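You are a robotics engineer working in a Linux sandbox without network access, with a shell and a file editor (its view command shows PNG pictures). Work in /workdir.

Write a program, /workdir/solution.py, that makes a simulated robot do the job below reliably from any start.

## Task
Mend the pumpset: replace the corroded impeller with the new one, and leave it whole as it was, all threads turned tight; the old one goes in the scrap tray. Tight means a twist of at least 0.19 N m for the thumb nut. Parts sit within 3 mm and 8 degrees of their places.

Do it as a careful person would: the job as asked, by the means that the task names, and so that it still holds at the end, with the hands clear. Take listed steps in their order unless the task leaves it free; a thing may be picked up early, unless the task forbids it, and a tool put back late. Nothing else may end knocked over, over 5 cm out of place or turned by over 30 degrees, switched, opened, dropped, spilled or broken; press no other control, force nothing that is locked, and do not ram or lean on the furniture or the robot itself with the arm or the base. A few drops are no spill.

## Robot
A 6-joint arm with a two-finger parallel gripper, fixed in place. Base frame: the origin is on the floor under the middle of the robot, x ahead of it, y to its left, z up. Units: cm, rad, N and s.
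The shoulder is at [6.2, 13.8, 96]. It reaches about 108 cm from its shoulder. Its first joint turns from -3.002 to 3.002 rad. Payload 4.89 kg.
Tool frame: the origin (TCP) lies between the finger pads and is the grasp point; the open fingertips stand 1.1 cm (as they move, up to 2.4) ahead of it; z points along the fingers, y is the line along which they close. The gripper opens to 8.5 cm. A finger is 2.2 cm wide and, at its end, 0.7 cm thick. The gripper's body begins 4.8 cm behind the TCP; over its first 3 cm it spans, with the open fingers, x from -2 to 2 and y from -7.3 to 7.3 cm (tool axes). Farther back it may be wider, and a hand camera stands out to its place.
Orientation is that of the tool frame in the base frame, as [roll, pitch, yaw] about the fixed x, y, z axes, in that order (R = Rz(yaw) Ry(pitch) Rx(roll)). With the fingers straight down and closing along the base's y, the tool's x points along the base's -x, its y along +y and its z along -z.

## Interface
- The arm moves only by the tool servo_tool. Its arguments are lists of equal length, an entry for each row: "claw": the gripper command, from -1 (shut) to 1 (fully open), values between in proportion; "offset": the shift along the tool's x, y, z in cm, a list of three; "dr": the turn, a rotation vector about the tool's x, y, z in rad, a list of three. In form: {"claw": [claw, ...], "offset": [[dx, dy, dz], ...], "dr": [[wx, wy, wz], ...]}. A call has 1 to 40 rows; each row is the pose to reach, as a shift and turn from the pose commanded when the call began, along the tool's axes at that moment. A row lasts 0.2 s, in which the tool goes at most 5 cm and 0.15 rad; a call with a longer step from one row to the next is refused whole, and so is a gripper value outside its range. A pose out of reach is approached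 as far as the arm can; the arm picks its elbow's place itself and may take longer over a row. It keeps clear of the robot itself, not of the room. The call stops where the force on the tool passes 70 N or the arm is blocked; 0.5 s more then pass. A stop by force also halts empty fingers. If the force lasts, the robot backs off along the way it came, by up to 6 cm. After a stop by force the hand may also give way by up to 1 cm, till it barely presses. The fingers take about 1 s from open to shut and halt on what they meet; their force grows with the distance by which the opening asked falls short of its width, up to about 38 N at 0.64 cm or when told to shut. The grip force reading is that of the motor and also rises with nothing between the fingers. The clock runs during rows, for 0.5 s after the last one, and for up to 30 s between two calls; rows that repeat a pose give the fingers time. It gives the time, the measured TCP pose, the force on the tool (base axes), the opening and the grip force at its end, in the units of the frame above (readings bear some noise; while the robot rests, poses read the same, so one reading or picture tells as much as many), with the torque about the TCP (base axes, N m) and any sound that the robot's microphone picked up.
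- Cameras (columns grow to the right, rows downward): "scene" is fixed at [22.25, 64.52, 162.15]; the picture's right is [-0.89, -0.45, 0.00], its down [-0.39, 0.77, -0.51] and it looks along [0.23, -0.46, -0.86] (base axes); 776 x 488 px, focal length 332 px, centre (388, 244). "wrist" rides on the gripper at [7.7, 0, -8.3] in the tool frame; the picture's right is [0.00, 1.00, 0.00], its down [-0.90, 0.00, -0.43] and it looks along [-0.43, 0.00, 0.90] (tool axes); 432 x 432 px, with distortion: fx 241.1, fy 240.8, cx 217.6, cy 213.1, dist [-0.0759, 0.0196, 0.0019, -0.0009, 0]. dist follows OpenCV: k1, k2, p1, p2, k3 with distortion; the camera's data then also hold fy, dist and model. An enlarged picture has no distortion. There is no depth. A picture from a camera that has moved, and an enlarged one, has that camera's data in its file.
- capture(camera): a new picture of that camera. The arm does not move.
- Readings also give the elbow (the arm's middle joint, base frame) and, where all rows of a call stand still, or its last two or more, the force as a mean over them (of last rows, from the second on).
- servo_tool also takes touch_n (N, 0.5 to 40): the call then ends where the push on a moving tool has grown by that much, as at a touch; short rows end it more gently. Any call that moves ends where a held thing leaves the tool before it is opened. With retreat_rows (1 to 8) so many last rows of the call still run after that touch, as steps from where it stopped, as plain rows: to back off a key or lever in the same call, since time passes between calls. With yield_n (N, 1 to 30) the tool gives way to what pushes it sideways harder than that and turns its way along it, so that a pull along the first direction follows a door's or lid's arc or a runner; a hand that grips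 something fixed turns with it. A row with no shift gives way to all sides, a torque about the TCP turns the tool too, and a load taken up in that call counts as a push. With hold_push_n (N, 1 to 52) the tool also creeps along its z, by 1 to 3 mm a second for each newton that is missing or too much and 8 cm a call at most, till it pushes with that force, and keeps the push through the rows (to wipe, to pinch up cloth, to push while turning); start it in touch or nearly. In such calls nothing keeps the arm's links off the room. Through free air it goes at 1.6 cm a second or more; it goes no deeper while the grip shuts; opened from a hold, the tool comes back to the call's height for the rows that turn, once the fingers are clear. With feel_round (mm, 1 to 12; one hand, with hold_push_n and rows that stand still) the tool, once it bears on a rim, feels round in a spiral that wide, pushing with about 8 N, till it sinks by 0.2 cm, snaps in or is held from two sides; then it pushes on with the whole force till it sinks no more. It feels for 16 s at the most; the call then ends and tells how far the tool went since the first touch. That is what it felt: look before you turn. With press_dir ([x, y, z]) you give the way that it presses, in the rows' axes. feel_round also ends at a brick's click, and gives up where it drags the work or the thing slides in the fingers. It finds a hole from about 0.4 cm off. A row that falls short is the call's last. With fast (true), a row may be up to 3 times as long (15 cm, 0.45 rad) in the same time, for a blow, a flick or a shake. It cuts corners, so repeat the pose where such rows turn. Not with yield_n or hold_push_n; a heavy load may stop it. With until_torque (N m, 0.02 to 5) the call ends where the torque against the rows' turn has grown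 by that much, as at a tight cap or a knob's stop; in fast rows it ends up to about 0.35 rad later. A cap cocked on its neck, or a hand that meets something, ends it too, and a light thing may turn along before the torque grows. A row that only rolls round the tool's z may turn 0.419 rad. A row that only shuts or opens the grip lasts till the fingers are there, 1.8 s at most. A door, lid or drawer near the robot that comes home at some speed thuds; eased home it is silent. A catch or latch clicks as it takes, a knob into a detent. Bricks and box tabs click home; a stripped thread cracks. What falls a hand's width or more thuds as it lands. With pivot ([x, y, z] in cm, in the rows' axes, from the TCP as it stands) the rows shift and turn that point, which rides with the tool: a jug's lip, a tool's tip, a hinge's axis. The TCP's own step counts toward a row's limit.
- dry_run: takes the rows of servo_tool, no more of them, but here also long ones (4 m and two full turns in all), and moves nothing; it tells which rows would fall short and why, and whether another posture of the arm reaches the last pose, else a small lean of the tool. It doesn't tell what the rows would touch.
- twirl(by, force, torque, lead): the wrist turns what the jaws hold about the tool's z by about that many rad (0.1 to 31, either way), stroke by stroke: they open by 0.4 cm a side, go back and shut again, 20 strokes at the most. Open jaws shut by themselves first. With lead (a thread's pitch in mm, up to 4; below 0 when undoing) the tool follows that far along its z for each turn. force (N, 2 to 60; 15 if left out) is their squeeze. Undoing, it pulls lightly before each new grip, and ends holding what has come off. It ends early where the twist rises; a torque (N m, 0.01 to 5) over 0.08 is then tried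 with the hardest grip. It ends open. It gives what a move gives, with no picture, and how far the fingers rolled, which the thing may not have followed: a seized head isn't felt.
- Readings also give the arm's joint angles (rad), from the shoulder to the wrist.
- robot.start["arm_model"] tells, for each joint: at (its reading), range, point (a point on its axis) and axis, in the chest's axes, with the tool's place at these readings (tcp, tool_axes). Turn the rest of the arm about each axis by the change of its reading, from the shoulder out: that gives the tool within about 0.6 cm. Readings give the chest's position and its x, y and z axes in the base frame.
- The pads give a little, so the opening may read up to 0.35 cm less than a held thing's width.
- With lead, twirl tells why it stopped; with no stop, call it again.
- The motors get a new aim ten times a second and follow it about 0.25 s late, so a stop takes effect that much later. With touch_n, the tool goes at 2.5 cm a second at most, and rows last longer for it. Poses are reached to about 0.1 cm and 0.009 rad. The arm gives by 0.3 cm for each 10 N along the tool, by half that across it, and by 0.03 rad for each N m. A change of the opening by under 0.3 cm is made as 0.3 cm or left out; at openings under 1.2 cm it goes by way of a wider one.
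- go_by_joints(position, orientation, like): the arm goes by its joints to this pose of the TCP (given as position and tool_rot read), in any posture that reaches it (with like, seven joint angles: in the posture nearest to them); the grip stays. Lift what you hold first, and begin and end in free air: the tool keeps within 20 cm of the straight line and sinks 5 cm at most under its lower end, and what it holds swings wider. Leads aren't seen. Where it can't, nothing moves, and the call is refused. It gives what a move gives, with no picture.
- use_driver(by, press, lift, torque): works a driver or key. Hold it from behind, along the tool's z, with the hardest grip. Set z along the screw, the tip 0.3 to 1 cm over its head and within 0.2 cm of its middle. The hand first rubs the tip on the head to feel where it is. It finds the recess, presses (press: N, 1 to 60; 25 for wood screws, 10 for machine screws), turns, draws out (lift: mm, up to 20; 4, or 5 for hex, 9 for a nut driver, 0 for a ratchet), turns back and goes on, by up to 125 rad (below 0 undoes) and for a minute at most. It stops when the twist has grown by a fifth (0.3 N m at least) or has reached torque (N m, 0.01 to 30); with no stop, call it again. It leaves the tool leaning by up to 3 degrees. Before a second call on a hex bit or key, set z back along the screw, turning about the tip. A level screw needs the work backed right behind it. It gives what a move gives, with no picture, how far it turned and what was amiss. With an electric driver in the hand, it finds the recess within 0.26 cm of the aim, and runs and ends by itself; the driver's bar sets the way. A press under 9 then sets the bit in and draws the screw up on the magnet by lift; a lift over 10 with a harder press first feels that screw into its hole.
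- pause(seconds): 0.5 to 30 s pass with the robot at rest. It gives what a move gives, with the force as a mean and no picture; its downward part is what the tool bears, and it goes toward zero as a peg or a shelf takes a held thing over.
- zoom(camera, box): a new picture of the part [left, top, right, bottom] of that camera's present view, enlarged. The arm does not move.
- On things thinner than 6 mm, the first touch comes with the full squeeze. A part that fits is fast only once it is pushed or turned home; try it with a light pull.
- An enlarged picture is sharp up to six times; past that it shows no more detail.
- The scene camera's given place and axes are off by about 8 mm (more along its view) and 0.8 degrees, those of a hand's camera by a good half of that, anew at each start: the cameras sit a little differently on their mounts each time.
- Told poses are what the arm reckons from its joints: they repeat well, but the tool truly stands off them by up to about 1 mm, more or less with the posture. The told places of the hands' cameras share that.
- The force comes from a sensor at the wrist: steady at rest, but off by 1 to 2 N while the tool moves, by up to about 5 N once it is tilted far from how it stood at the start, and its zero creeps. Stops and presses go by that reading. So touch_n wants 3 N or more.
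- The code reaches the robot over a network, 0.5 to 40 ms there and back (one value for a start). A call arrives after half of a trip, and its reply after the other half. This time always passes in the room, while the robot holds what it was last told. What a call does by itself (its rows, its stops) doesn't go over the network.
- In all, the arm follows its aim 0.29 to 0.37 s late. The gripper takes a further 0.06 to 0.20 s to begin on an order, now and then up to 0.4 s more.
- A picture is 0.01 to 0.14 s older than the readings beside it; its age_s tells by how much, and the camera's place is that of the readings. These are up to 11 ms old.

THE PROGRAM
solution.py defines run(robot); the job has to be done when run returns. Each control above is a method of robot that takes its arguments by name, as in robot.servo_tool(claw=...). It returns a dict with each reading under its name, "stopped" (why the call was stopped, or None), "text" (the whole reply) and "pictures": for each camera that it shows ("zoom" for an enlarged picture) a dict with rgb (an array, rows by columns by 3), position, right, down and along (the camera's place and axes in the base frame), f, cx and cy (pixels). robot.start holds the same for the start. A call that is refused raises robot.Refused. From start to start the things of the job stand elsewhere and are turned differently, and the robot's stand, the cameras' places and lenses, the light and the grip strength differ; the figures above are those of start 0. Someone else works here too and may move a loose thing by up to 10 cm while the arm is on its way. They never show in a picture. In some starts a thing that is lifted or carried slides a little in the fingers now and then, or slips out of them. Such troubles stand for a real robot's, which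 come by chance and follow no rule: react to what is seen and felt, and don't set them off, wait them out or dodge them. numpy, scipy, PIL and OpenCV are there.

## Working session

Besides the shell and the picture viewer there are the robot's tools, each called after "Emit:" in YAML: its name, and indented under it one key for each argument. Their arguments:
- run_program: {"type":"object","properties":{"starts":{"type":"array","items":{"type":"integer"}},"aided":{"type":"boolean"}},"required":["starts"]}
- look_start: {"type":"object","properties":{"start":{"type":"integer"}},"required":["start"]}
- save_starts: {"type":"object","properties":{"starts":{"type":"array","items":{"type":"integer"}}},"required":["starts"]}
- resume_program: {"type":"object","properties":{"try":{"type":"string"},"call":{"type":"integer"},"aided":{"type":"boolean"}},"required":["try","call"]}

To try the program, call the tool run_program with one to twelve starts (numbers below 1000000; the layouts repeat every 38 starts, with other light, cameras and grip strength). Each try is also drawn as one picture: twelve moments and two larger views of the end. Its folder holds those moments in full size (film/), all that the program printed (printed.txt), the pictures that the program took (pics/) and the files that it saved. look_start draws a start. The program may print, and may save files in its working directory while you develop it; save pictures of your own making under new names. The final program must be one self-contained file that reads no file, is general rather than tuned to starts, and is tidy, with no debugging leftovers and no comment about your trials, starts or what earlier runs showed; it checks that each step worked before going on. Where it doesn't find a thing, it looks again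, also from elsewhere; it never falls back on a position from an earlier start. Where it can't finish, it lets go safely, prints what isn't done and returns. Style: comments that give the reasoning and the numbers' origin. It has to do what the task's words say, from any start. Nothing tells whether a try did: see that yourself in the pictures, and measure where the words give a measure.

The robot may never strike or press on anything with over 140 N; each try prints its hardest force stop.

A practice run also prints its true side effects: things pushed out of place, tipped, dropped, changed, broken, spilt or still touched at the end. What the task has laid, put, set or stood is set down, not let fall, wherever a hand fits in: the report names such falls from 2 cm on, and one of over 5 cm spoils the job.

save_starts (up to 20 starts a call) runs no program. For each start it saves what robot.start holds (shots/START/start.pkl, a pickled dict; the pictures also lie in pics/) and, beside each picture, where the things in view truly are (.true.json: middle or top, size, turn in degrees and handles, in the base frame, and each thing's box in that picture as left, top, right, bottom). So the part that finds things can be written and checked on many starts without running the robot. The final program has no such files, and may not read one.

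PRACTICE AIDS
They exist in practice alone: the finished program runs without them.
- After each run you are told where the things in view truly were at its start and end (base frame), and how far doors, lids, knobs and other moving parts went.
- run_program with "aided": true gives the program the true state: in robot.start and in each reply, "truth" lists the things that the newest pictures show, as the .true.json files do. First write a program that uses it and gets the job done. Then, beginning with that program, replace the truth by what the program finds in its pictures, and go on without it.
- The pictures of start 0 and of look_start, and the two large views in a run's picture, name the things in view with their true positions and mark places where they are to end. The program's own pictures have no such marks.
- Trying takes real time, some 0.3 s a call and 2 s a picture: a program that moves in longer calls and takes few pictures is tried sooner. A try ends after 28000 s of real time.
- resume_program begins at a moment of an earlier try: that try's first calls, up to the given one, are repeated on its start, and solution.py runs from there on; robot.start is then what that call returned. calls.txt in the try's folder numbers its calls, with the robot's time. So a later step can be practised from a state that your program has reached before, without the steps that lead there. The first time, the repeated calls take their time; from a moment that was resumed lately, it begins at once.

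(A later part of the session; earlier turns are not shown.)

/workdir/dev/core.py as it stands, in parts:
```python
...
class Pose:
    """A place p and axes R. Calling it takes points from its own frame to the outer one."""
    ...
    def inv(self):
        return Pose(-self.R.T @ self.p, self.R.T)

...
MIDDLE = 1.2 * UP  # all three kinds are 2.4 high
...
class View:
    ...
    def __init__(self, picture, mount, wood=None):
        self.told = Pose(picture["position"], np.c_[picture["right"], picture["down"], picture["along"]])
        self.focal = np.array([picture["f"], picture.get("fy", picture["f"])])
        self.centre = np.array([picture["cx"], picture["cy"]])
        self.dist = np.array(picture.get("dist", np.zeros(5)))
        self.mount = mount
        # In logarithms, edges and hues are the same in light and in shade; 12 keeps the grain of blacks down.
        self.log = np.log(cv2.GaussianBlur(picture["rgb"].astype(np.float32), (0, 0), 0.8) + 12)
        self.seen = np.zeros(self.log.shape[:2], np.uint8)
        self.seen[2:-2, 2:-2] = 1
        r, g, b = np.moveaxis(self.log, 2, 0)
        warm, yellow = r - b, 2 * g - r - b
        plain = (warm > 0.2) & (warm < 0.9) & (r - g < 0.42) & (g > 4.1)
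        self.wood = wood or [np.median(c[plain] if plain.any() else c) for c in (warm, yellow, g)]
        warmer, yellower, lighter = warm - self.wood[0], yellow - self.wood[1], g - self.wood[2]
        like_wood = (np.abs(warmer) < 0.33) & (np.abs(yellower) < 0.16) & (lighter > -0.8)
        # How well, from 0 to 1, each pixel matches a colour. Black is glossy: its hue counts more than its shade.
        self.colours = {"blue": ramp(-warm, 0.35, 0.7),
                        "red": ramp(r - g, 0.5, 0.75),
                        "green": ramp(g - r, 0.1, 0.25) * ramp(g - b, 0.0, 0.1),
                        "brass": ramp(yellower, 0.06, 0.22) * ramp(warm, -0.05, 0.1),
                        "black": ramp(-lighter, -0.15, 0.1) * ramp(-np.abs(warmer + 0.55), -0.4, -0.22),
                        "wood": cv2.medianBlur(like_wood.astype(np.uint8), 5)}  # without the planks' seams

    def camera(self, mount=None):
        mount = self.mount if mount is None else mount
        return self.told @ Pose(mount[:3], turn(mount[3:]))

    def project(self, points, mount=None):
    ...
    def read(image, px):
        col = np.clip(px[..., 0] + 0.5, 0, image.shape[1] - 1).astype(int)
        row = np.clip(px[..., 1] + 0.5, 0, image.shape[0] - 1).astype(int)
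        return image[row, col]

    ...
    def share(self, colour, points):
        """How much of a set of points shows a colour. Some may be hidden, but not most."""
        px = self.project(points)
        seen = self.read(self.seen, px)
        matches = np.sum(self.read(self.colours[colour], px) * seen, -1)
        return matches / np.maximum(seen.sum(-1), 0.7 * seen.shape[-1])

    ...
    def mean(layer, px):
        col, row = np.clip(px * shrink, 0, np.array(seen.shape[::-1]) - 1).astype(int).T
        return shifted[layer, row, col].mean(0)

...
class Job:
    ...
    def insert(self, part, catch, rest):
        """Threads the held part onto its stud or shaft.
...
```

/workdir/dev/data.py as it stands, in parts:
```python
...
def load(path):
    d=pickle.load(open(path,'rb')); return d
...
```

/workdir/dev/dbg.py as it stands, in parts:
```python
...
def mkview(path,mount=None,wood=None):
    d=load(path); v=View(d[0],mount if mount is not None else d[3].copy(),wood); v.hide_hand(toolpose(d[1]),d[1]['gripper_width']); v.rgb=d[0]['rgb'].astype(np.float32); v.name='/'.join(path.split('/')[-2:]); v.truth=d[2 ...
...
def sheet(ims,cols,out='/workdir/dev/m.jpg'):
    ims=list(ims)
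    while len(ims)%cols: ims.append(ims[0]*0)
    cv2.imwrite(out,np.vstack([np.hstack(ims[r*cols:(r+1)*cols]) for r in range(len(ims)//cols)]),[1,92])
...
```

```bash
cd /workdir; sed -n 850,1193p dev/core.py; cat dev/tail.py; cat dev/build.sh
```

```text
            self.overviews.append(view)
            found = [self.new.pose or self.spot(self.new, view), self.tray or self.spot_tray(view)]
            if all(found) and len(self.overviews) >= 2:
                return
        raise Mishap("the scrap tray is nowhere to be seen" if self.new.pose else "there is no new impeller to be seen")

    # ------------------------------------------------------------------ picking and placing

    def grasp(self, part, pose, roll=0.0, lean=0.0):
        """The tool pose that holds a part at pose: along its axis, or leaning about the line of the pads."""
        tool = self.arm.down(pose(UP * part.tips), roll).moved(rotvec=tipping(UP, pose.R[:, 2]))
        # A leaning finger dips one corner, 1.1 from its middle.
        tool = Pose(tool.p + pose.R[:, 2] * 1.1 * abs(np.sin(lean)), tool.R @ turn([0, lean, 0]))
        return Pose(tool(-UP * tip_length(part.width)), tool.R)

    def plan_grasp(self, part, opening, views):
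        """The roll and lean that keep the hand clearest, of known things and of all that isn't bare bench."""
        balls, ways = hand_balls(opening), []
        for lean in (0.0, -0.15, 0.15, -0.3, 0.3, -0.42, 0.42):
            for roll in np.arange(-9, 10) * 0.3:
                tool = self.grasp(part, part.pose, roll, lean)
                gap = self.clearance(tool, opening, part) if self.arm.reaches(tool) else -1
                if gap > 0:
                    ways.append((min(gap, 0.5) - 0.1 * abs(roll) - 3 * abs(lean), roll, lean, tool(balls[:, :3])))
        if not ways:
            raise Mishap(f"the {part.name} is out of the hand's reach")
        centres = np.array([way[3] for way in ways])
        room = np.max([view.room(centres, part) for view in views], 0) - balls[:, 3]
        doubt = np.clip(1.0 - room, 0, 5).sum(1)
        best = np.argmax([way[0] for way in ways] - 0.15 * doubt)
        return ways[best][1], ways[best][2], doubt[best]

    def close_on(self, part, tool):
        """From just over the grasp, goes down to it and grips the part."""
        self.arm.settle(tool.moved(UP * 2.6))
        if self.arm.move(tool, step=0.4, touch=6):
            raise Mishap(f"the fingers met something on the way to the {part.name}")
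        self.arm.shut()
        if abs(self.arm.opening - part.width) > 0.4:
            raise Mishap(f"the fingers missed the {part.name}")
        self.arm.held, part.grip = part, self.arm.pose.inv() @ part.pose

    def take(self, part):
        """Finds a part wherever it lies, grips it and lifts it clear; nothing to do if it is in hand."""
        if self.arm.held is part:
            return
        self.arm.open(8.5)
        views, opening = [self.find(part)], part.width + 2.0
        on_pump = part.pose.p[2] > self.bench + FLANGE - 2
        if on_pump:
            views, opening = [], part.width + 0.9
        roll, lean, doubt = self.plan_grasp(part, opening, views or self.overviews[:1])
        if doubt > 0.5 and not on_pump:  # something is near: see it from both sides
            for side in (1.8, -1.8):
                self.hover(part.pose.p, 31, side)
                views.append(self.look())
            roll, lean, _ = self.plan_grasp(part, opening, views + self.overviews)
        self.arm.open(opening)
        self.travel(self.grasp(part, part.pose, roll, lean).moved(UP * 4))
        # It may have been moved meanwhile, and from here it shows best.
        pose = self.examine(part, part.pose)
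        if not pose:
            raise Mishap(f"the {part.name} is no longer where it was")
        part.pose = pose
        self.close_on(part, self.grasp(part, pose, roll, lean))
        self.lift()

    def lift(self):
        """Draws the held part straight up, slowly enough for studs and for the shaft's tight fit."""
        self.arm.move(self.arm.aim.moved(UP * 2.6), step=0.25)
        self.inspect()

    def tool_for(self, part, pose):
        """The tool pose that puts the held part at pose, turning it as little as the arm allows."""
        for stand in part.stands(pose):
            tool = stand @ part.grip.inv()
            if self.arm.reaches(tool) and self.clearance(tool, part.width + 0.9, part) > -0.15:
                return tool
        raise Mishap(f"the hand can't bring the {part.name} to its place")

    def release(self):
        part = self.arm.held
        self.arm.open(part.width + 0.9)
        self.arm.move(self.arm.aim.moved(UP * 2.6), step=1.0)

    def set_down(self, part, point):
        """Lowers the held part till it stands on the surface at point, and only then lets go."""
        tool = self.tool_for(part, Pose(point, part.pose.R).level())
        self.travel(tool.moved(UP * 3.8))  # over any loose thing, also if the part has slid
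        touched = self.arm.move(tool.moved(-UP * 0.8), step=0.25, touch=4)
        self.inspect()
        if not touched or abs(part.pose.p[2] - point[2]) > 0.35:
            self.arm.move(self.arm.aim.moved(UP * 3))
            raise Mishap(f"the {part.name} didn't come down on a bare surface")
        self.release()
        part.pose = part.pose.level().at(point[2])

    def free_place(self, part):
        """A patch of bare bench, with room for the fingers, as near as may be to the pump's front."""
        front = self.pump.at(self.bench).p + self.arm.down(self.pump.p).R[:, 0] * 17
        places = front + grid(24, 1.0)
        room = np.max([view.room(places, self.new) for view in self.overviews], 0)
        for other in self.parts:
            if other is not part and other.pose is not None:
                room = np.minimum(room, apart(places, other.pose.p) - other.radius)
        room = np.minimum(room, apart(places, self.pump.p) - 12)  # so that the gripper's body clears the pump
        good = (room > max(part.radius + 2.5, 5.0)) & (np.abs(apart(places, self.arm.shoulder) - 57) < 27)
        if not good.any():
            raise Mishap(f"there is no free place for the {part.name}")
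        return places[good][apart(places[good], front).argmin()]

    def park(self, part):
        self.take(part)
        try:
            self.set_down(part, self.free_place(part))
        except Mishap:
            if self.arm.held:  # the bench isn't as it was mapped
                self.overviews = [view for _, view in zip(range(2), self.look_around())]
            raise

    def insert(self, part, catch, rest):
        """Threads the held part onto its stud or shaft.

        catch and rest are the heights over its seat at which it would ride on the tip, and at which it comes
        to rest when it is on. If it rides, it is tried again a little to each side."""
        self.travel(self.tool_for(part, part.seat).moved(UP * (catch + 1.5)))
        for nudge in [np.zeros(3), np.zeros(3), *circle(0.15, 0, 6)]:
            self.inspect()
            tool = self.tool_for(part, part.seat.moved(nudge))
            self.arm.settle(tool.moved(UP * (catch + 0.4)))
            self.arm.move(tool.moved(UP * (rest - 0.6)), step=0.12, touch=5)
            self.inspect()
            if part.pose.p[2] < part.seat.p[2] + catch - 0.3:
                return
            self.arm.move(self.arm.aim.moved(UP * 1.0), step=0.5)
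        raise Mishap(f"the {part.name} doesn't go on")

    # ------------------------------------------------------------------ the steps

    def onto_nut(self, nut, height):
        """Brings the open fingers round a nut that is height over its seat; the roll axis is the stud's."""
        tool = self.grasp(nut, nut.seat.moved(UP * height))
        self.arm.open(NUT_OPEN)
        if apart(self.arm.aim.p, tool.p) > 1:
            self.travel(tool.moved(UP * 2.6))
        self.arm.settle(tool.moved(UP * 2.6))
        if self.arm.move(tool, step=0.4, touch=6):
            raise Mishap("the fingers met something on the way to a nut")

    def check_nut(self):
        if abs(self.arm.opening - self.nuts[0].width) > 0.4:
            raise Mishap("the fingers missed a nut")

    def undo(self, nut):
        """Unscrews a nut stroke by stroke, rising with its thread, till a light pull lifts it."""
        if self.arm.held is nut or nut.pose is not nut.seat:
            return
        self.onto_nut(nut, 0.0)
        rise = 2 * SWING * PITCH / (2 * np.pi)
        for done in range(1, 15):
            self.arm.stroke(NUT_OPEN, SWING)
            self.arm.stroke(0.0, -SWING, -rise)
            self.check_nut()
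            if done * rise > THREAD:
                here = self.arm.aim
                if not self.arm.move(here.moved(UP * 1.2), step=0.15, touch=6):
                    nut.pose = nut.seat.moved(UP * (min(done * rise, THREAD + 0.1) + 1.2))
                    self.arm.held, nut.grip = nut, self.arm.pose.inv() @ nut.pose
                    self.arm.stroke(0.0, 0.0)
                    self.inspect()
                    return
                self.arm.move(here, step=0.3)
        raise Mishap("a nut doesn't come off")

    def remove_nut(self, nut):
        self.undo(nut)
        self.park(nut)

    def remove_cover(self):
        if self.cover.pose is self.cover.seat:
            tool = self.grasp(self.cover, self.cover.seat)
            self.arm.open(self.cover.width + 1.2)
            self.travel(tool.moved(UP * 2.6))
            self.close_on(self.cover, tool)
            self.cover.pose = self.cover.pose.moved()
            self.lift()
        self.park(self.cover)

    def measure_seat(self):
        """The old impeller shows where the new one has to sit, and how the shaft's square is turned."""
        self.arm.open(self.old.width + 2.0)
        for roll in (0.0, 1.5, -1.5):
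            self.travel(self.arm.down(self.pump.p + UP * 6.5, roll))
            pose = self.examine(self.old, self.pump.moved(-UP), slack=0)  # it lies 1 below the flange
            if pose and apart(pose.p, self.pump.p) < 0.25:
                self.old.pose = self.old.seat = self.new.seat = Pose(self.pump.at(pose.p[2]).p, pose.level().R)
                return
        raise Mishap("the old impeller can't be seen in the pump")

    def scrap_old(self):
        old = self.old
        if old.pose is old.seat:
            tool = self.grasp(old, old.seat)
            self.arm.open(old.width + 1.2)
            self.travel(tool.moved(UP * 2.6))
            self.close_on(old, tool)
            self.lift()
        self.take(old)
        self.find_tray()
        # The tray's floor leaves 1.9 to spare all round; half of that is spent on an easier reach.
        self.set_down(old, self.tray.p + unit((self.arm.shoulder - self.tray.p) * FLAT))
        self.arm.open(8.5)
        if not (self.spot_tray(self.find(old)) and np.all(np.abs(self.tray.inv()(old.pose.p)) < TRAY + [-2.5, -2.5, 0.5])):
            raise Mishap("the old impeller isn't in the tray")

    def fetch(self, part):
        """Takes a part so that it hangs straight; one that needed a leaning hand is set down and taken anew."""
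        self.take(part)
        if part.grip.lean > 0.07:
            self.park(part)
            self.take(part)

    def fit_new(self):
        new = self.new
        self.fetch(new)
        self.insert(new, SHAFT_TOP, 1.0)
        # The fit slides at 10 to 20 N. Should the hub slip in the pads, the fingertips push on the disc.
        self.arm.move(self.arm.aim.moved(-UP * (new.pose.p[2] - new.seat.p[2] + 1.6)), step=0.1, touch=32)
        self.release()
        if not self.is_seated(new):
            raise Mishap("the new impeller isn't home")

    def fit_cover(self):
        cover = self.cover
        self.fetch(cover)
        self.insert(cover, STUD_TOP, 0.0)
        self.arm.move(self.arm.aim.moved(-UP * (cover.pose.p[2] - cover.seat.p[2] + 0.8)), step=0.12, touch=12)
        self.release()
        if not self.is_seated(cover):
            raise Mishap("the cover doesn't lie flat")

    def fit_nut(self, nut):
        """Sets a nut on its stud and runs it down till it is snug."""
        if nut.pose is nut.seat:
            return
        self.fetch(nut)
        self.insert(nut, STUD_TOP - PLATE_TOP, THREAD)
        self.release()
        if not self.is_seated(nut, THREAD, 0.25):
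            raise Mishap("a nut doesn't sit on its stud")
        self.onto_nut(nut, THREAD)
        fall = 2 * SWING * PITCH / (2 * np.pi)
        for done in range(12):
            left = THREAD - done * fall
            self.arm.stroke(NUT_OPEN, -SWING)
            # A stop comes 0.3 s late and the twist grows by 1 N m a radian, so the last turn goes slowly.
            snug = self.arm.stroke(0.0, SWING, np.clip(left, 0, fall), 0.41 if left > 1.8 * fall else 0.14, 0.1)
            self.check_nut()
            if snug:
                break
        self.arm.open(NUT_OPEN)
        self.arm.move(self.arm.aim.moved(UP * 2.6), step=1.0)
        if not self.is_seated(nut):
            raise Mishap("a nut doesn't run down its thread")
        nut.pose = nut.seat

    def twist(self):
        """The twist that the tool exerts, clockwise from above; the sensor tells what comes back."""
        return self.arm.state["moment"][2]

    def tighten(self, nut):
        """Turns a snug nut on in small steps till the wrist, at rest, reads the full twist."""
        self.onto_nut(nut, 0.0)
        for _ in range(4):
            self.arm.stroke(NUT_OPEN, -1.0)
            zero = self.twist()
            self.arm.shut()
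            self.check_nut()
            while self.arm.posture(self.arm.aim)[1] < 2.4:
                missing = TIGHT - (self.twist() - zero)
                if missing <= 0:
                    self.arm.open(NUT_OPEN)
                    self.arm.move(self.arm.aim.moved(UP * 2.6), step=1.0)
                    return
                self.arm.move(self.arm.aim.spun(min(0.7 * missing + 0.03, 0.25)))
        raise Mishap("a nut doesn't get tight")

    def check_pump(self):
        self.arm.open(8.5)
        self.hover(self.pump.p, 28)
        support, pose = fit(CLOSED_PUMP, self.pump, [self.look(self.pump.p, 8.5)], [0.1, 0.1, 0.1, 0, 0, 0.02])
        if support < SURE or np.linalg.norm(pose.p - self.pump.p) > 0.25:
            raise Mishap("the pump doesn't look as it did")

    # ------------------------------------------------------------------ the whole

    def steps(self):
        nuts = list(enumerate(self.nuts, 1))
        return [("find the pump", self.measure_pump),
                ("find the new impeller and the scrap tray", self.survey),
                *[(f"take off nut {k}", lambda nut=nut: self.remove_nut(nut)) for k, nut in nuts],
                ("take off the cover", self.remove_cover),
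                ("measure the impeller's seat", self.measure_seat),
                ("put the old impeller in the scrap tray", self.scrap_old),
                ("press the new impeller home", self.fit_new),
                ("put the cover back", self.fit_cover),
                *[(f"run on nut {k}", lambda nut=nut: self.fit_nut(nut)) for k, nut in nuts],
                *[(f"tighten nut {k}", lambda nut=nut: self.tighten(nut)) for k, nut in nuts],
                ("check the closed pump", self.check_pump)]

    def back_off(self):
        """After a mishap: lets go of anything not known to be held, and rises."""
        if not self.arm.held and 0.5 < self.arm.opening < 4:
            self.arm.open(self.arm.opening + 0.9)
        if self.arm.aim.p[2] < self.transit:
            self.arm.move(self.arm.aim.moved(UP * min(3, self.transit - self.arm.aim.p[2])), step=0.5, touch=30)

    def attempt(self, name, action):
        """Does a step, again after a mishap; tells whether it got done."""
        for count in range(TRIES):
            try:
                if count:
                    self.back_off()
                action()
                return True
            except (Mishap, self.robot.Refused) as trouble:
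                print(f"{name}: {trouble}")
        return False

    def withdraw(self):
        """Sets down whatever is still held and takes the hand up out of the way."""
        self.back_off()
        if self.arm.held:
            self.park(self.arm.held)
        self.arm.move(self.arm.raised(self.arm.aim, self.transit + 8))


def run(robot):
    job = Job(robot)
    steps = job.steps()
    while steps and job.attempt(*steps[0]):
        steps.pop(0)
    job.attempt("withdraw", job.withdraw)
    print("Not done: " + "; ".join(name for name, _ in steps) if steps else "The pumpset is mended.")


# ======================= development only =======================
import sys as _sys, traceback as _tb, pickle as _pk, time as _time
_real_run = run
def _fmt(x):
    if isinstance(x, Pose): return 'P(%.2f %.2f %.2f y%.1f l%.1f)' % (*x.p, np.degrees(np.arctan2(x.R[1,0],x.R[0,0])), np.degrees(x.lean))
    if isinstance(x, Part): return x.name
    if isinstance(x, View): return 'view'
    if isinstance(x, np.ndarray): return str(np.round(x, 2).tolist())
    if isinstance(x, (float, np.floating)): return '%.3f' % x
    if isinstance(x, (list, tuple)): return '[' + ' '.join(_fmt(y) for y in x[:6]) + ']'
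    if callable(x): return ''
    return str(x)
class _Proxy:
    def __init__(s, robot, log):
        s._r = robot; s.start = robot.start; s.Refused = robot.Refused; s.n = 0; s.log = log; s.truth = {}; s.t = 0; s.last = robot.start
    def _call(s, name, **kw):
        s.n += 1
        r = getattr(s._r, name)(**kw); s.t = r.get('t', s.t)
        if r.get('truth') is not None: s.truth = r['truth']
        if name == 'servo_tool':
            s.last = r
            ex = [x for x in r['text'].split('\n') if not x.startswith(('t:','position','tool_rot','contact_f','moment','gripper_w','grip_f','joint','elbow','chest','stopped','mean force'))]
            s.log('   #%d rows %d %s p %s F %s M %s w %s j6 %.2f %s %s' % (s.n, len(kw['claw']), {k:v for k,v in kw.items() if k not in ('claw','offset','dr')} or '', r['position'], r['contact_force'], r['moment'], r['gripper_width'], r['joint angles'][-1], (r['stopped'] or '')[:110], ex or ''))
        else:
            s.log('   #%d %s %s' % (s.n, name, kw.get('box', '')))
            _pk.dump((list(r['pictures'].values())[0], {k: v for k, v in s.last.items() if k != 'pictures'}, r.get('truth'), s.job.mount.copy()), open('v%03d.pkl' % s.n, 'wb'))
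        return r
    def servo_tool(s, **kw): return s._call('servo_tool', **kw)
    def capture(s, **kw): return s._call('capture', **kw)
    def zoom(s, **kw): return s._call('zoom', **kw)
    def pause(s, **kw): return s._call('pause', **kw)
def run(robot):
    f = open('log.txt', 'w')
    def log(m): f.write('%6.1f %s\n' % (px.t, m)); f.flush()
    px = _Proxy(robot, log)
    names = {'cover': 'pump cover'}
    def truth(part):
        ts = [t for t in px.truth if t['name'] == names.get(part.name, part.name)]
        if not ts or part.pose is None: return ''
        t = min(ts, key=lambda t: np.linalg.norm(np.array(t['centre']) - part.pose(UP * 1.2)))
        return ' | est %s true c%s y%s t%s err %s' % (_fmt(part.pose), t['centre'], t['yaw'], t['tilt'], _fmt(part.pose(UP * 1.2) - t['centre']))
    def wrapm(cls, name):
        fn = getattr(cls, name)
        def w(self, *a, **k):
            px.job = self
            held = self.arm.held
            log('> %s %s' % (name, _fmt(a)))
            try: r = fn(self, *a, **k)
            except Exception as e:
                log('! %s %r' % (name, e))
                if name in STEPS: log('   TRUTH ' + str([(t['name'], t.get('centre'), t.get('tilt')) for t in px.truth]))
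                raise
            part = next((x for x in a if isinstance(x, Part)), held)
            log('< %s %s%s%s' % (name, _fmt(r) if r is not None else '', truth(part) if part else '', ' grip ' + _fmt(part.grip) if name == 'inspect' else ''))
            if name == 'measure_pump': log('   pump %s mount %s' % (_fmt(self.pump), np.round(self.mount, 4)) + truth(self.cover))
            return r
        setattr(cls, name, w)
    STEPS = 'measure_pump survey remove_nut remove_cover measure_seat scrap_old fit_new fit_cover fit_nut tighten check_pump withdraw'.split()
    for n in STEPS + 'find_pump examine spot find spot_tray inspect is_seated plan_grasp close_on take set_down free_place park insert undo back_off'.split():
        if hasattr(Job, n): wrapm(Job, n)
    g = globals(); bf = g['best_fit']
    def best_fit_logged(*a, **k):
        r = bf(*a, **k); log('     fit %s' % _fmt(r)); return r
    g['best_fit'] = best_fit_logged
    try: _real_run(px)
    except Exception:
        log(_tb.format_exc()); print(_tb.format_exc()[-600:])
    finally: f.close()
#!/bin/sh
# build.sh debug | clean
cd /workdir
if [ "$1" = clean ]; then cp dev/core.py solution.py; else cat dev/core.py dev/tail.py > solution.py; fi
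python3 -c "import ast;ast.parse(open('/workdir/solution.py').read())" && wc -l solution.py
```

```bash
cd /workdir; cat dev/dbg.py dev/t_rec.py dev/data.py dev/exp_drop.py dev/summ.py; ls runs | tr '\n' ' '
```

```text
import sys; sys.path.insert(0,'/workdir/dev')
from data import *
from core import *
np.set_printoptions(precision=3,suppress=True,linewidth=200)
def toolpose(l): return Pose(l['position'],Rotation.from_euler('xyz',l['tool_rot']).as_matrix())
def mkview(path,mount=None,wood=None):
    d=load(path); v=View(d[0],mount if mount is not None else d[3].copy(),wood); v.hide_hand(toolpose(d[1]),d[1]['gripper_width']); v.rgb=d[0]['rgb'].astype(np.float32); v.name='/'.join(path.split('/')[-2:]); v.truth=d[2] if len(d)>2 else None; v.tool=toolpose(d[1]); return v
def draw(view,shape=None,pose=None,k=1.5,dbg=None,text=''):
    im=view.rgb[...,::-1].copy(); im=255*(im/255)**0.7
    im[view.seen==0]=im[view.seen==0]*0.7+[50,0,50]
    im=cv2.resize(im.clip(0,255).astype(np.uint8),None,fx=k,fy=k,interpolation=cv2.INTER_CUBIC)
    P=lambda u:tuple(((u+0.5)*k*4-2).round().astype(int).tolist())
    if shape is not None:
        for u in shape.outline(view,pose)[1]: cv2.circle(im,P(u),4,(0,255,0),-1,cv2.LINE_AA,2)
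    cv2.putText(im,getattr(view,'name','')[-30:]+' '+text,(4,14),0,0.45,(0,255,255),1)
    return im
def sheet(ims,cols,out='/workdir/dev/m.jpg'):
    ims=list(ims)
    while len(ims)%cols: ims.append(ims[0]*0)
    cv2.imwrite(out,np.vstack([np.hstack(ims[r*cols:(r+1)*cols]) for r in range(len(ims)//cols)]),[1,92])
def tpose(t):
    return Pose([t['centre'][0],t['centre'][1],t['foot_top_z'][0]]).spun(np.radians(t['yaw']))
def measure(rings, cases, solids, reach=0.08, iters=3):
    """rings: list of dict(r,z,side,at list); cases: list of (view,pose). Estimates r,z of each ring."""
    for g in rings:
        r,z=g['r'],g['z']
        for it in range(iters):
            A=[];b=[];st=[]
            for v,p in cases:
                for at in g.get('at',[(0,0)]):
                    e=square(2*r,z) if g.get('sq') else ring(r,z,48,g.get('side',0),at)
                    sh=Shape([e],solids); pts,px,nm=sh.outline(v,p)
                    if len(pts)==0: continue
                    sc=v.scale(p.p); miss,s,seen=find_edges(v,px,nm,max(2,reach*sc))
                    idx=[np.argmin(np.linalg.norm(e[:,:3]-q,axis=1)) for q in pts]; out=e[idx,3:6]
                    jr=np.sum((v.project(p(pts+1e-3*out))-px)*nm,1)/1e-3/sc; jz=np.sum((v.project(p(pts+1e-3*UP))-px)*nm,1)/1e-3/sc
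                    k=seen&(s>0.02); A.append(np.c_[jr,jz][k]); b.append(miss[k]/sc); st.append(s[seen])
            A=np.vstack(A); b=np.concatenate(b); x=np.zeros(2)
            for _ in range(10):
                w=1/(1+((b-A@x)/0.025)**2); x=np.linalg.solve(A.T*w@A+np.diag([1e-3,g.get('zw',1)]),A.T@(w*b))
            r+=x[0]; z+=x[1]
        res=b-A@x
        print(g.get('name',''),'r %.3f z %.3f'%(r,z),'mad %.3f'%np.median(np.abs(res)),'in %.2f'%np.mean(np.abs(res)<.045),'strength',np.percentile(np.concatenate(st),[10,50,90]),len(b))
def estrength(cases,e,solids):
    out=[]
    for v,p in cases:
        pts,px,nm=Shape([e],solids).outline(v,p)
        if len(px)==0: continue
        g=lambda s:cv2.remap(v.log,*np.moveaxis((px+s*nm)[:,None],2,0).astype(np.float32),cv2.INTER_LINEAR)[:,0]
        k=v.read(v.seen,px)>0
        out.append(np.linalg.norm(g(.7)-g(-.7),axis=1)[k])
    return float(np.nan_to_num(np.mean(np.minimum(np.concatenate(out),.5)))) if out else 0
def peaks(cases,solids,rs,zs,thr=.08):
    for s in(NEAR,FAR):
        A=np.array([[estrength(cases,ring(r,z,72,s),solids) for r in rs] for z in zs]); pk=(A==ndimage.maximum_filter(A,5))&(A>thr)
        print(s,[(round(float(rs[j]),3),round(float(zs[i]),2),round(float(A[i,j]),2)) for i,j in zip(*np.nonzero(pk))])
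import sys; sys.path.insert(0,'dev')
from dbg import *
import core, glob, time
kinds={'nut_t':(Nut,'thumb nut','black'),'cover_p':(Cover,'pump cover','blue'),'impeller_c':(Impeller,'corroded impeller','green'),'impeller_n':(Impeller,'new impeller','brass')}
last=[0]; bf=core.best_fit
def bfl(*a): 
    r=bf(*a); last[0]=r; return r
core.best_fit=bfl
rng=np.random.default_rng(0); ims=[]
for run in sorted(glob.glob('runs/015_start*')):
    wood=None
    for f in sorted(glob.glob(run+'/v*.pkl')):
        tag=f.split('/')[-1][5:-4]
        if tag in('hov','over'): wood=mkview(f).wood; continue
        k=tag.replace('near','')
        if k not in kinds or k not in sys.argv[1:]: continue
        cls,nm,col=kinds[k]; part=cls(nm,col); v=mkview(f,wood=wood)
        ts=[t for t in v.truth or [] if t['name']==nm]
        if not ts: continue
        t=min(ts,key=lambda t:np.linalg.norm(v.project(np.array(t['centre']))-216)); c=np.array(t['centre'])
        if c[2]<70 or np.linalg.norm(v.project(c)-216)>130: continue
        pt=c*FLAT+UP*(74.2 if c[2]<88 else 90.7)+rng.uniform(-.7,.7,3)*FLAT
        t0=time.time(); g=rough_poses(part,v,pt,1.5); t1=time.time(); p=recognise(part,v,g); s,q=last[0]
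        tilt=np.degrees(np.arccos(q.R[2,2])); err=q(MIDDLE)-c
        bad=p is None or abs(tilt-t['tilt'])>5 or np.linalg.norm(err)>0.6
        print(f[5:-4].ljust(36),'s %.2f col %.2f tilt %3.0f/%3d'%(s,v.share(col,q(part.core)),tilt,t['tilt']),err.round(2),'%.1f %.1f'%(t1-t0,time.time()-t1),'BAD'*bool(bad))
        if bad: ims.append(draw(v,part.shape,q,1.0))
if ims: sheet(ims[:12],4)
import pickle, glob, os, numpy as np
def load(path):
    d=pickle.load(open(path,'rb')); return d
def runs():
    return sorted(glob.glob('/workdir/runs/010_start*')+glob.glob('/workdir/runs/012_start*'),key=lambda s:int(s.split('start')[-1]))
def truth0(n):
    import json
    return json.load(open(f'/workdir/shots/{n}/pics/000_scene.true.json'))['things']
def named(tr,name):
    return [t for t in tr if t['name']==name]

# ======================= drop experiment =======================
import pickle as _pk
def run(robot):
    rng = np.random.default_rng(int(robot.start['pictures']['scene']['rgb'].sum()) % 100000)
    job = Job(robot); arm = job.arm; f = open('log.txt', 'w'); cnt = [0]
    def log(m): f.write(m + '\n'); f.flush()
    def save(r, tag):
        cnt[0] += 1
        _pk.dump((list(r['pictures'].values())[0], {k: v for k, v in arm.state.items() if k != 'pictures'}, r.get('truth'), job.mount.copy()), open('v%03d_%s.pkl' % (cnt[0], tag), 'wb'))
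        return r
    job.measure_pump(); job.survey()
    log('pump %s %s' % (job.pump.p.tolist(), job.pump.R[:, 0].tolist()))
    _pk.dump((job.pump.p, job.pump.R, job.mount), open('pump.pkl', 'wb'))
    inward = arm.down(job.pump.p).R[:, 0]
    def zoom(p, rad, tag):
        point, size = (job.first_tool @ arm.pose.inv())(p), 432
        half = np.clip(rad * job.first_view.scale(point), size / 12, size / 2)
        middle = np.clip(job.first_view.project(point), half, size - half)
        return save(robot.zoom(camera='wrist', box=np.r_[middle - half, middle + half].round().astype(int).tolist()), tag)
    # side views of the pump
    for a in (-1.2, 1.2):
        d = turn(UP * a) @ inward
        tool = arm.down(job.pump.p + d * 17 + UP * 9); 
        tool = tool.spun(np.arctan2(np.cross(tool.R[:, 0], d) @ tool.R[:, 2], tool.R[:, 0] @ d))
        tool = Pose(tool.p, tool.R @ turn([0, -0.45, 0]))
        if arm.reaches(tool):
            job.travel(tool); save(robot.capture(camera='wrist'), 'side'); zoom(job.pump.p - UP * 8, 13, 'sidez')
    def drop(part, r, z):
        try:
            tool = arm.aim
            arm.move(tool.moved(UP * (z - part.pose.p[2])))
            tool = arm.aim; a = rng.uniform(-1.3, 1.3); d = turn(UP * a) @ inward
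            goal = job.pump.p + d * r; v = rng.choice([0.0, 1.0, 2.5]) * rng.choice([-1, 1, 1])
            arm.move(Pose(goal - d * v * 3, tool.R).at(tool.p[2]))
            arm.held = None
            off = [arm.aim.R.T @ (d * v * k) for k in range(1, 6)]
            w = (part.width + 0.5) / 4.25 - 1
            arm.send(off, [np.zeros(3)] * 5, claws=[-1, -1, w, w, w])
            arm.open(8.5); robot.pause(seconds=3)
            job.hover(job.pump.p + inward * 10, 40)
            tr = save(robot.capture(camera='wrist'), 'over')['truth'] + robot.capture(camera='scene')['truth']
            nm = {'cover': 'pump cover'}.get(part.name, part.name)
            seen = {tuple(t['centre']): t for t in tr if t['name'] == nm}
            ts = [t for c, t in seen.items() if not any(np.linalg.norm(np.array(c) - (o.pose(UP * 1.2))) < 0.6 for o in job.parts if o is not part and o.pose is not None)]
            log('%s r %.1f a %.1f v %.0f -> %s' % (part.name, r, a, v * 5, [('r %.1f z %.1f tilt %d' % (apart(np.array(t['centre']), job.pump.p), t['centre'][2] - job.bench, t['tilt'])) for t in ts]))
            part.pose = None
            for t in ts[:1]:
                c = np.array(t['centre']); part.pose = Pose(c - UP * 1.2)
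                for h, roll in ((31, 0.0), (31, 1.8), (31, -1.8)) if t['tilt'] > 3 else ():
                    job.hover(c, h, roll); save(robot.capture(camera='wrist'), 'hov'); zoom(c, 1.15 * part.radius + 1.4, nm.split()[-1] + '_' + nm[0])
                    if apart(c, job.pump.p) > 14:
                        job.travel(arm.down(c + UP * 7, roll)); zoom(c, 1.15 * part.radius + 1.4, nm.split()[-1] + '_' + nm[0] + 'near')
            return ts
        except (Mishap, robot.Refused) as e: log('! %s %r' % (part.name, e))
    z0 = job.pump.p[2]
    try:
        for nut in job.nuts:
            job.undo(nut); drop(nut, rng.uniform(6, 12), z0 + 4)
        tool = job.grasp(job.cover, job.cover.seat); arm.open(4.5); job.travel(tool.moved(UP * 2.6)); job.close_on(job.cover, tool); job.lift()
        ts = drop(job.cover, rng.uniform(3, 13), z0 + 2.7)
        if ts and ts[0]['centre'][2] > z0: return
        job.measure_seat(); old = job.old
        tool = job.grasp(old, old.seat); arm.open(3.4); job.travel(tool.moved(UP * 2.6)); job.close_on(old, tool); job.lift()
        drop(old, rng.uniform(3, 11), z0 + 2.7)
        job.take(job.new); arm.move(arm.raised(arm.aim, job.transit)); drop(job.new, rng.uniform(1, 9), z0 + 2.7)
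    except (Mishap, robot.Refused) as e: log('! %r' % e)
    finally:
        arm.open(8.5); arm.move(arm.raised(arm.aim, job.transit + 12)); save(robot.capture(camera='scene'), 'scene')
import pickle, json, numpy as np, cv2
ims=[];ws=[]
for s in range(38):
    d=pickle.load(open(f'shots/{s}/start.pkl','rb'))
    t=json.load(open(f'shots/{s}/pics/000_scene.true.json'))['things']
    p=d['pictures']['scene']; w=d['pictures']['wrist']
    print(s,'tcp',d['position'],d['tool_rot'],'cam',p['position'],p['f'],p['rgb'].shape,'w',w['f'],w['rgb'].shape, 'chest',d['chest position'])
    for x in t:
        print('    ',x['name'],x.get('centre',x.get('top')),x['size'],x['yaw'],x.get('foot_top_z'),'' if 'box' in x else 'NOBOX')
    im=p['rgb'][...,::-1].copy(); cv2.putText(im,str(s),(10,40),0,1.3,(0,255,0),3); ims.append(cv2.resize(im,(640,402)))
    im=w['rgb'][...,::-1].copy(); cv2.putText(im,str(s),(10,40),0,1.3,(0,255,0),3); ws.append(cv2.resize(im,(280,280)))
while len(ims)%12: ims.append(ims[0]*0)
for k in range(len(ims)//12):
    cv2.imwrite(f'dev/scenes{k}.jpg',np.vstack([np.hstack(ims[k*12+r*3:k*12+r*3+3]) for r in range(4)]))
while len(ws)%7: ws.append(ws[0]*0)
cv2.imwrite('dev/wrists.jpg',np.vstack([np.hstack(ws[r*7:r*7+7]) for r in range(len(ws)//7)]))
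002_start1 004_start0 005_start0 006_start0 007_start0 008_start0 009_start0 010_start0 010_start1 010_start10 010_start11 010_start2 010_start3 010_start4 010_start5 010_start6 010_start7 010_start8 010_start9 011_start1 011_start11 011_start3 011_start8 012_start12 012_start13 012_start14 012_start15 012_start16 012_start18 012_start19 012_start20 012_start22 012_start24 012_start25 012_start29 013_start0 013_start11 014_start1 014_start15 014_start19 014_start20 014_start22 014_start29 014_start3 014_start32 014_start36 014_start6 014_start8 014_start9 015_start0 015_start10 015_start12 015_start13 015_start14 015_start16 015_start2 015_start25 015_start36 015_start4 015_start5 015_start7 
```

View /workdir/start0/pics/000_scene.png

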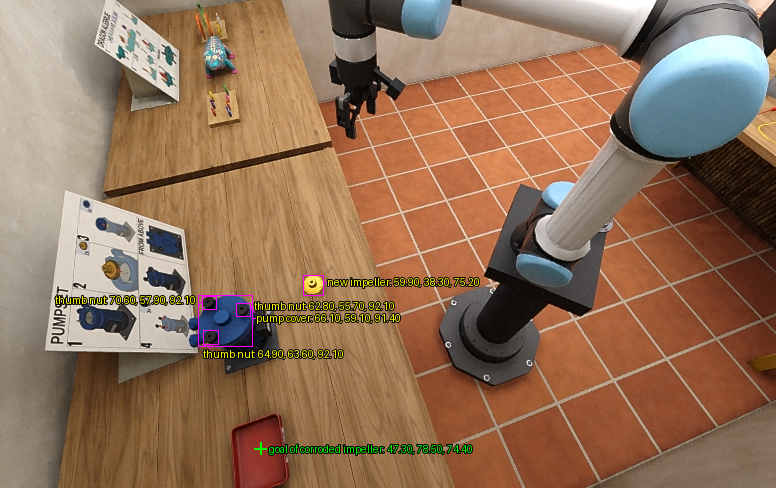

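```bash
cd /workdir; cat > dev/t_col.py <<'E'
import sys; sys.path.insert(0,'dev')
from dbg import *
import glob
# colour statistics at the core of upright parts, from truth, over all recorded runs
K={'thumb nut':(Nut,'black'),'pump cover':(Cover,'blue'),'corroded impeller':(Impeller,'green'),'new impeller':(Impeller,'brass')}
out={k:[] for k in K}
for run in sorted(glob.glob('runs/01[345]_start*')):
    wood=None
    for f in sorted(glob.glob(run+'/v*.pkl')):
        d=load(f)
        if not d[2]: continue
        whole='dist' in d[0] and np.any(d[0]['dist'])
        v=mkview(f,wood=None if whole else wood)
        if whole: wood=v.wood
        for t in d[2]:
            if t['name'] in K and t['tilt']<3:
                cls,col=K[t['name']]; c=np.array(t['centre']); p=Pose(c-MIDDLE)
                px=v.project(p(cls.core))
                if v.read(v.seen,px).mean()<0.8 or v.camera().inv()(c)[2]<5: continue
                L=v.read(v.log,px); r,g,b=L.T
                out[t['name']].append((v.share(col,p(cls.core)),whole,f[5:],np.median(np.exp(L)-12,0).round(),np.round(v.wood,2),v.share('green',p(cls.core))))
for k,o in out.items():
    o.sort(key=lambda x:x[0]); s=np.array([x[0] for x in o])
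    print(k,len(o),np.percentile(s,[1,3,10,25,50]))
    for x in o[:int(len(o)*.12):max(1,int(len(o)*.012))]: print('   %.2f'%x[0],*x[1:5])
E
python3 dev/t_col.py
```

```text
thumb nut 1692 [0.542 0.625 0.75  0.876 0.978]
   0.00 True 014_start1/v201.pkl [ 46.  80. 124.] [0.66 0.12 4.82]
   0.54 True 013_start0/v003.pkl [22. 30. 32.] [0.59 0.12 4.77]
   0.61 False 014_start20/v012.pkl [60. 53. 51.] [0.66 0.09 4.95]
   0.63 False 014_start19/v009.pkl [75. 79. 82.] [0.5  0.11 4.91]
   0.67 False 013_start0/v006.pkl [43. 43. 44.] [0.58 0.12 4.75]
   0.68 True 014_start15/v005.pkl [40. 43. 41.] [0.58 0.13 5.1 ]
   0.71 False 014_start1/v014.pkl [58. 59. 54.] [0.7  0.14 4.79]
   0.72 True 014_start32/v305.pkl [81. 88. 89.] [0.51 0.17 4.74]
   0.75 False 014_start8/v012.pkl [35. 40. 43.] [0.59 0.13 4.91]
   0.76 False 014_start29/v007.pkl [87. 84. 79.] [0.64 0.17 4.94]
   0.78 False 014_start19/v012.pkl [59. 59. 61.] [0.5  0.11 4.91]
pump cover 504 [0.011 0.118 0.444 0.839 0.993]
   0.00 True 014_start29/v231.pkl [137. 154. 179.] [0.65 0.17 5.13]
   0.01 True 014_start3/v197.pkl [123. 145. 181.] [0.53 0.13 5.07]
   0.05 True 014_start15/v440.pkl [111. 125. 154.] [0.58 0.12 5.17]
   0.13 True 014_start29/v255.pkl [112. 136. 170.] [0.66 0.17 4.97]
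   0.16 False 014_start29/v240.pkl [125. 152. 189.] [0.69 0.18 4.84]
   0.21 False 014_start15/v009.pkl [ 98. 120. 157.] [0.58 0.13 5.1 ]
   0.28 False 014_start3/v241.pkl [119. 149. 196.] [0.53 0.13 5.22]
   0.38 False 014_start15/v204.pkl [108. 139. 185.] [0.59 0.13 5.23]
   0.41 True 014_start3/v240.pkl [109. 138. 184.] [0.53 0.13 5.22]
   0.47 False 013_start0/v009.pkl [ 61.  78. 111.] [0.58 0.12 4.75]
corroded impeller 234 [0.915 0.977 1.    1.    1.   ]
   0.56 False 015_start16/v050_scene.pkl [62. 83. 63.] [0.63 0.08 5.12]
   0.91 True 014_start15/v177.pkl [ 85. 120.  92.] [0.58 0.12 5.08]
   0.97 False 014_start20/v145.pkl [ 85. 120.  92.] [0.7 0.1 4.9]
   0.98 False 014_start36/v167.pkl [ 86. 118.  89.] [0.67 0.13 4.93]
   0.98 False 014_start29/v173.pkl [63. 89. 60.] [0.74 0.2  4.73]
   0.99 False 014_start19/v280.pkl [58. 93. 73.] [0.56 0.12 4.84]
   0.99 False 013_start11/v167.pkl [63. 91. 71.] [0.61 0.13 4.69]
   0.99 False 014_start1/v159.pkl [56. 88. 62.] [0.71 0.14 4.82]
   1.00 False 014_start36/v144.pkl [ 76. 112.  87.] [0.62 0.12 5.04]
   1.00 False 014_start19/v247.pkl [55. 89. 69.] [0.56 0.12 4.86]
   1.00 False 014_start9/v155.pkl [ 77. 127. 111.] [0.38 0.11 5.31]
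   1.00 False 014_start22/v260.pkl [59. 95. 72.] [0.59 0.17 4.83]
   1.00 False 013_start0/v145.pkl [ 66. 105.  84.] [0.6  0.13 4.76]
   1.00 False 013_start0/v168.pkl [64. 94. 73.] [0.64 0.14 4.62]
new impeller 596 [0.    0.    0.    0.    0.775]
   0.00 False 013_start0/v214.pkl [ 26.  54. 103.] [0.58 0.12 4.82]
   0.00 True 013_start0/v284.pkl [ 36.  73. 126.] [0.57 0.11 4.88]
   0.00 True 013_start11/v247.pkl [ 29.  68. 118.] [0.55 0.11 4.91]
   0.00 False 013_start11/v450.pkl [ 36.  68. 114.] [0.56 0.11 4.86]
   0.00 True 014_start1/v259.pkl [ 33.  64. 105.] [0.7  0.14 4.89]
   0.00 False 014_start15/v237.pkl [30. 55. 96.] [0.59 0.13 5.2 ]
   0.00 True 014_start15/v308.pkl [ 48.  92. 147.] [0.59 0.12 5.11]
   0.00 False 014_start15/v368.pkl [ 52.  96. 151.] [0.59 0.13 5.07]
   0.00 False 014_start15/v415.pkl [ 53. 107. 171.] [0.58 0.12 5.17]
   0.00 False 014_start15/v446.pkl [ 52.  65. 120.] [0.6  0.13 5.15]
   0.00 False 014_start15/v473.pkl [ 59. 106. 168.] [0.59 0.13 5.03]
```

```bash
cd /workdir; sed -i 's/"blue": ramp(-warm, 0.35, 0.7)/"blue": ramp(-warm, 0.15, 0.45)/' dev/core.py
sed -i "s/if v.read(v.seen,px).mean()<0.8/if (t['name']=='new impeller' and v.share('blue',p(cls.core))>.1) or v.read(v.seen,px).mean()<0.8/" dev/t_col.py; python3 dev/t_col.py | grep -A11 -E 'cover|new imp'; python3 dev/t_rec.py impeller_n | awk '{print $1,$3,$5,$NF}' | head -40
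```

```text
pump cover 504 [0.572 0.703 0.858 0.985 1.   ]
   0.32 True 014_start29/v231.pkl [137. 154. 179.] [0.65 0.17 5.13]
   0.58 True 014_start3/v300.pkl [114. 131. 160.] [0.56 0.13 5.07]
   0.64 False 014_start29/v010.pkl [ 93. 110. 130.] [0.64 0.17 4.94]
   0.77 False 014_start15/v009.pkl [ 98. 120. 157.] [0.58 0.13 5.1 ]
   0.79 True 014_start1/v360.pkl [ 36.  61. 102.] [0.73 0.15 4.89]
   0.81 True 015_start5/v006_hov.pkl [28. 54. 97.] [0.64 0.17 4.85]
   0.83 True 014_start9/v033.pkl [109. 133. 171.] [0.37 0.11 5.13]
   0.83 False 014_start29/v404.pkl [ 54. 101. 153.] [0.64 0.16 4.99]
   0.85 True 014_start9/v293.pkl [141. 172. 217.] [0.38 0.12 5.16]
   0.88 True 014_start20/v022.pkl [ 37.  62. 109.] [0.67 0.1  5.  ]
corroded impeller 234 [0.915 0.977 1.    1.    1.   ]
--
new impeller 380 [0.    0.    0.079 0.892 1.   ]
   0.00 False 014_start1/v115.pkl [22. 19. 18.] [0.71 0.14 4.78]
   0.00 True 014_start32/v157.pkl [251. 254. 208.] [0.51 0.17 4.8 ]
   0.00 False 014_start8/v288.pkl [255. 255. 251.] [0.58 0.12 4.98]
   0.00 True 014_start9/v255.pkl [247. 248. 234.] [0.39 0.12 5.12]
   0.00 True 015_start14/v020_hov.pkl [255. 255. 248.] [0.47 0.11 5.09]
   0.00 True 015_start2/v005_over.pkl [255. 255. 240.] [0.52 0.13 5.08]
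   0.00 True 015_start25/v019_hov.pkl [255. 255. 254.] [0.47 0.12 5.32]
   0.00 True 014_start32/v171.pkl [253. 254. 210.] [0.52 0.18 4.78]
   0.05 True 013_start11/v003.pkl [206. 207. 181.] [0.55 0.12 4.8 ]
   0.07 True 014_start32/v231.pkl [242. 252. 205.] [0.51 0.17 4.76]
   0.09 True 014_start32/v249.pkl [220. 230. 182.] [0.52 0.18 4.65]
015_start12/v026_impeller_n 0.91 0.00 BAD
015_start12/v028_impeller_n 0.66 0.68 BAD
015_start12/v030_impeller_n 0.95 0.92 0.4
```

```bash
cd /workdir; cat > /tmp/a.py <<'E'
import sys; sys.path.insert(0,'dev')
from dbg import *
fs='014_start32/v157 014_start8/v288 014_start9/v255 015_start14/v020_hov 015_start25/v019_hov 013_start11/v003 015_start12/v026_impeller_n 015_start12/v028_impeller_n'.split()
sheet([cv2.resize(load('runs/'+f+'.pkl')[0]['rgb'][...,::-1],(360,360)) for f in fs],4)
E
python3 /tmp/a.py
```

```text
(no output)
```

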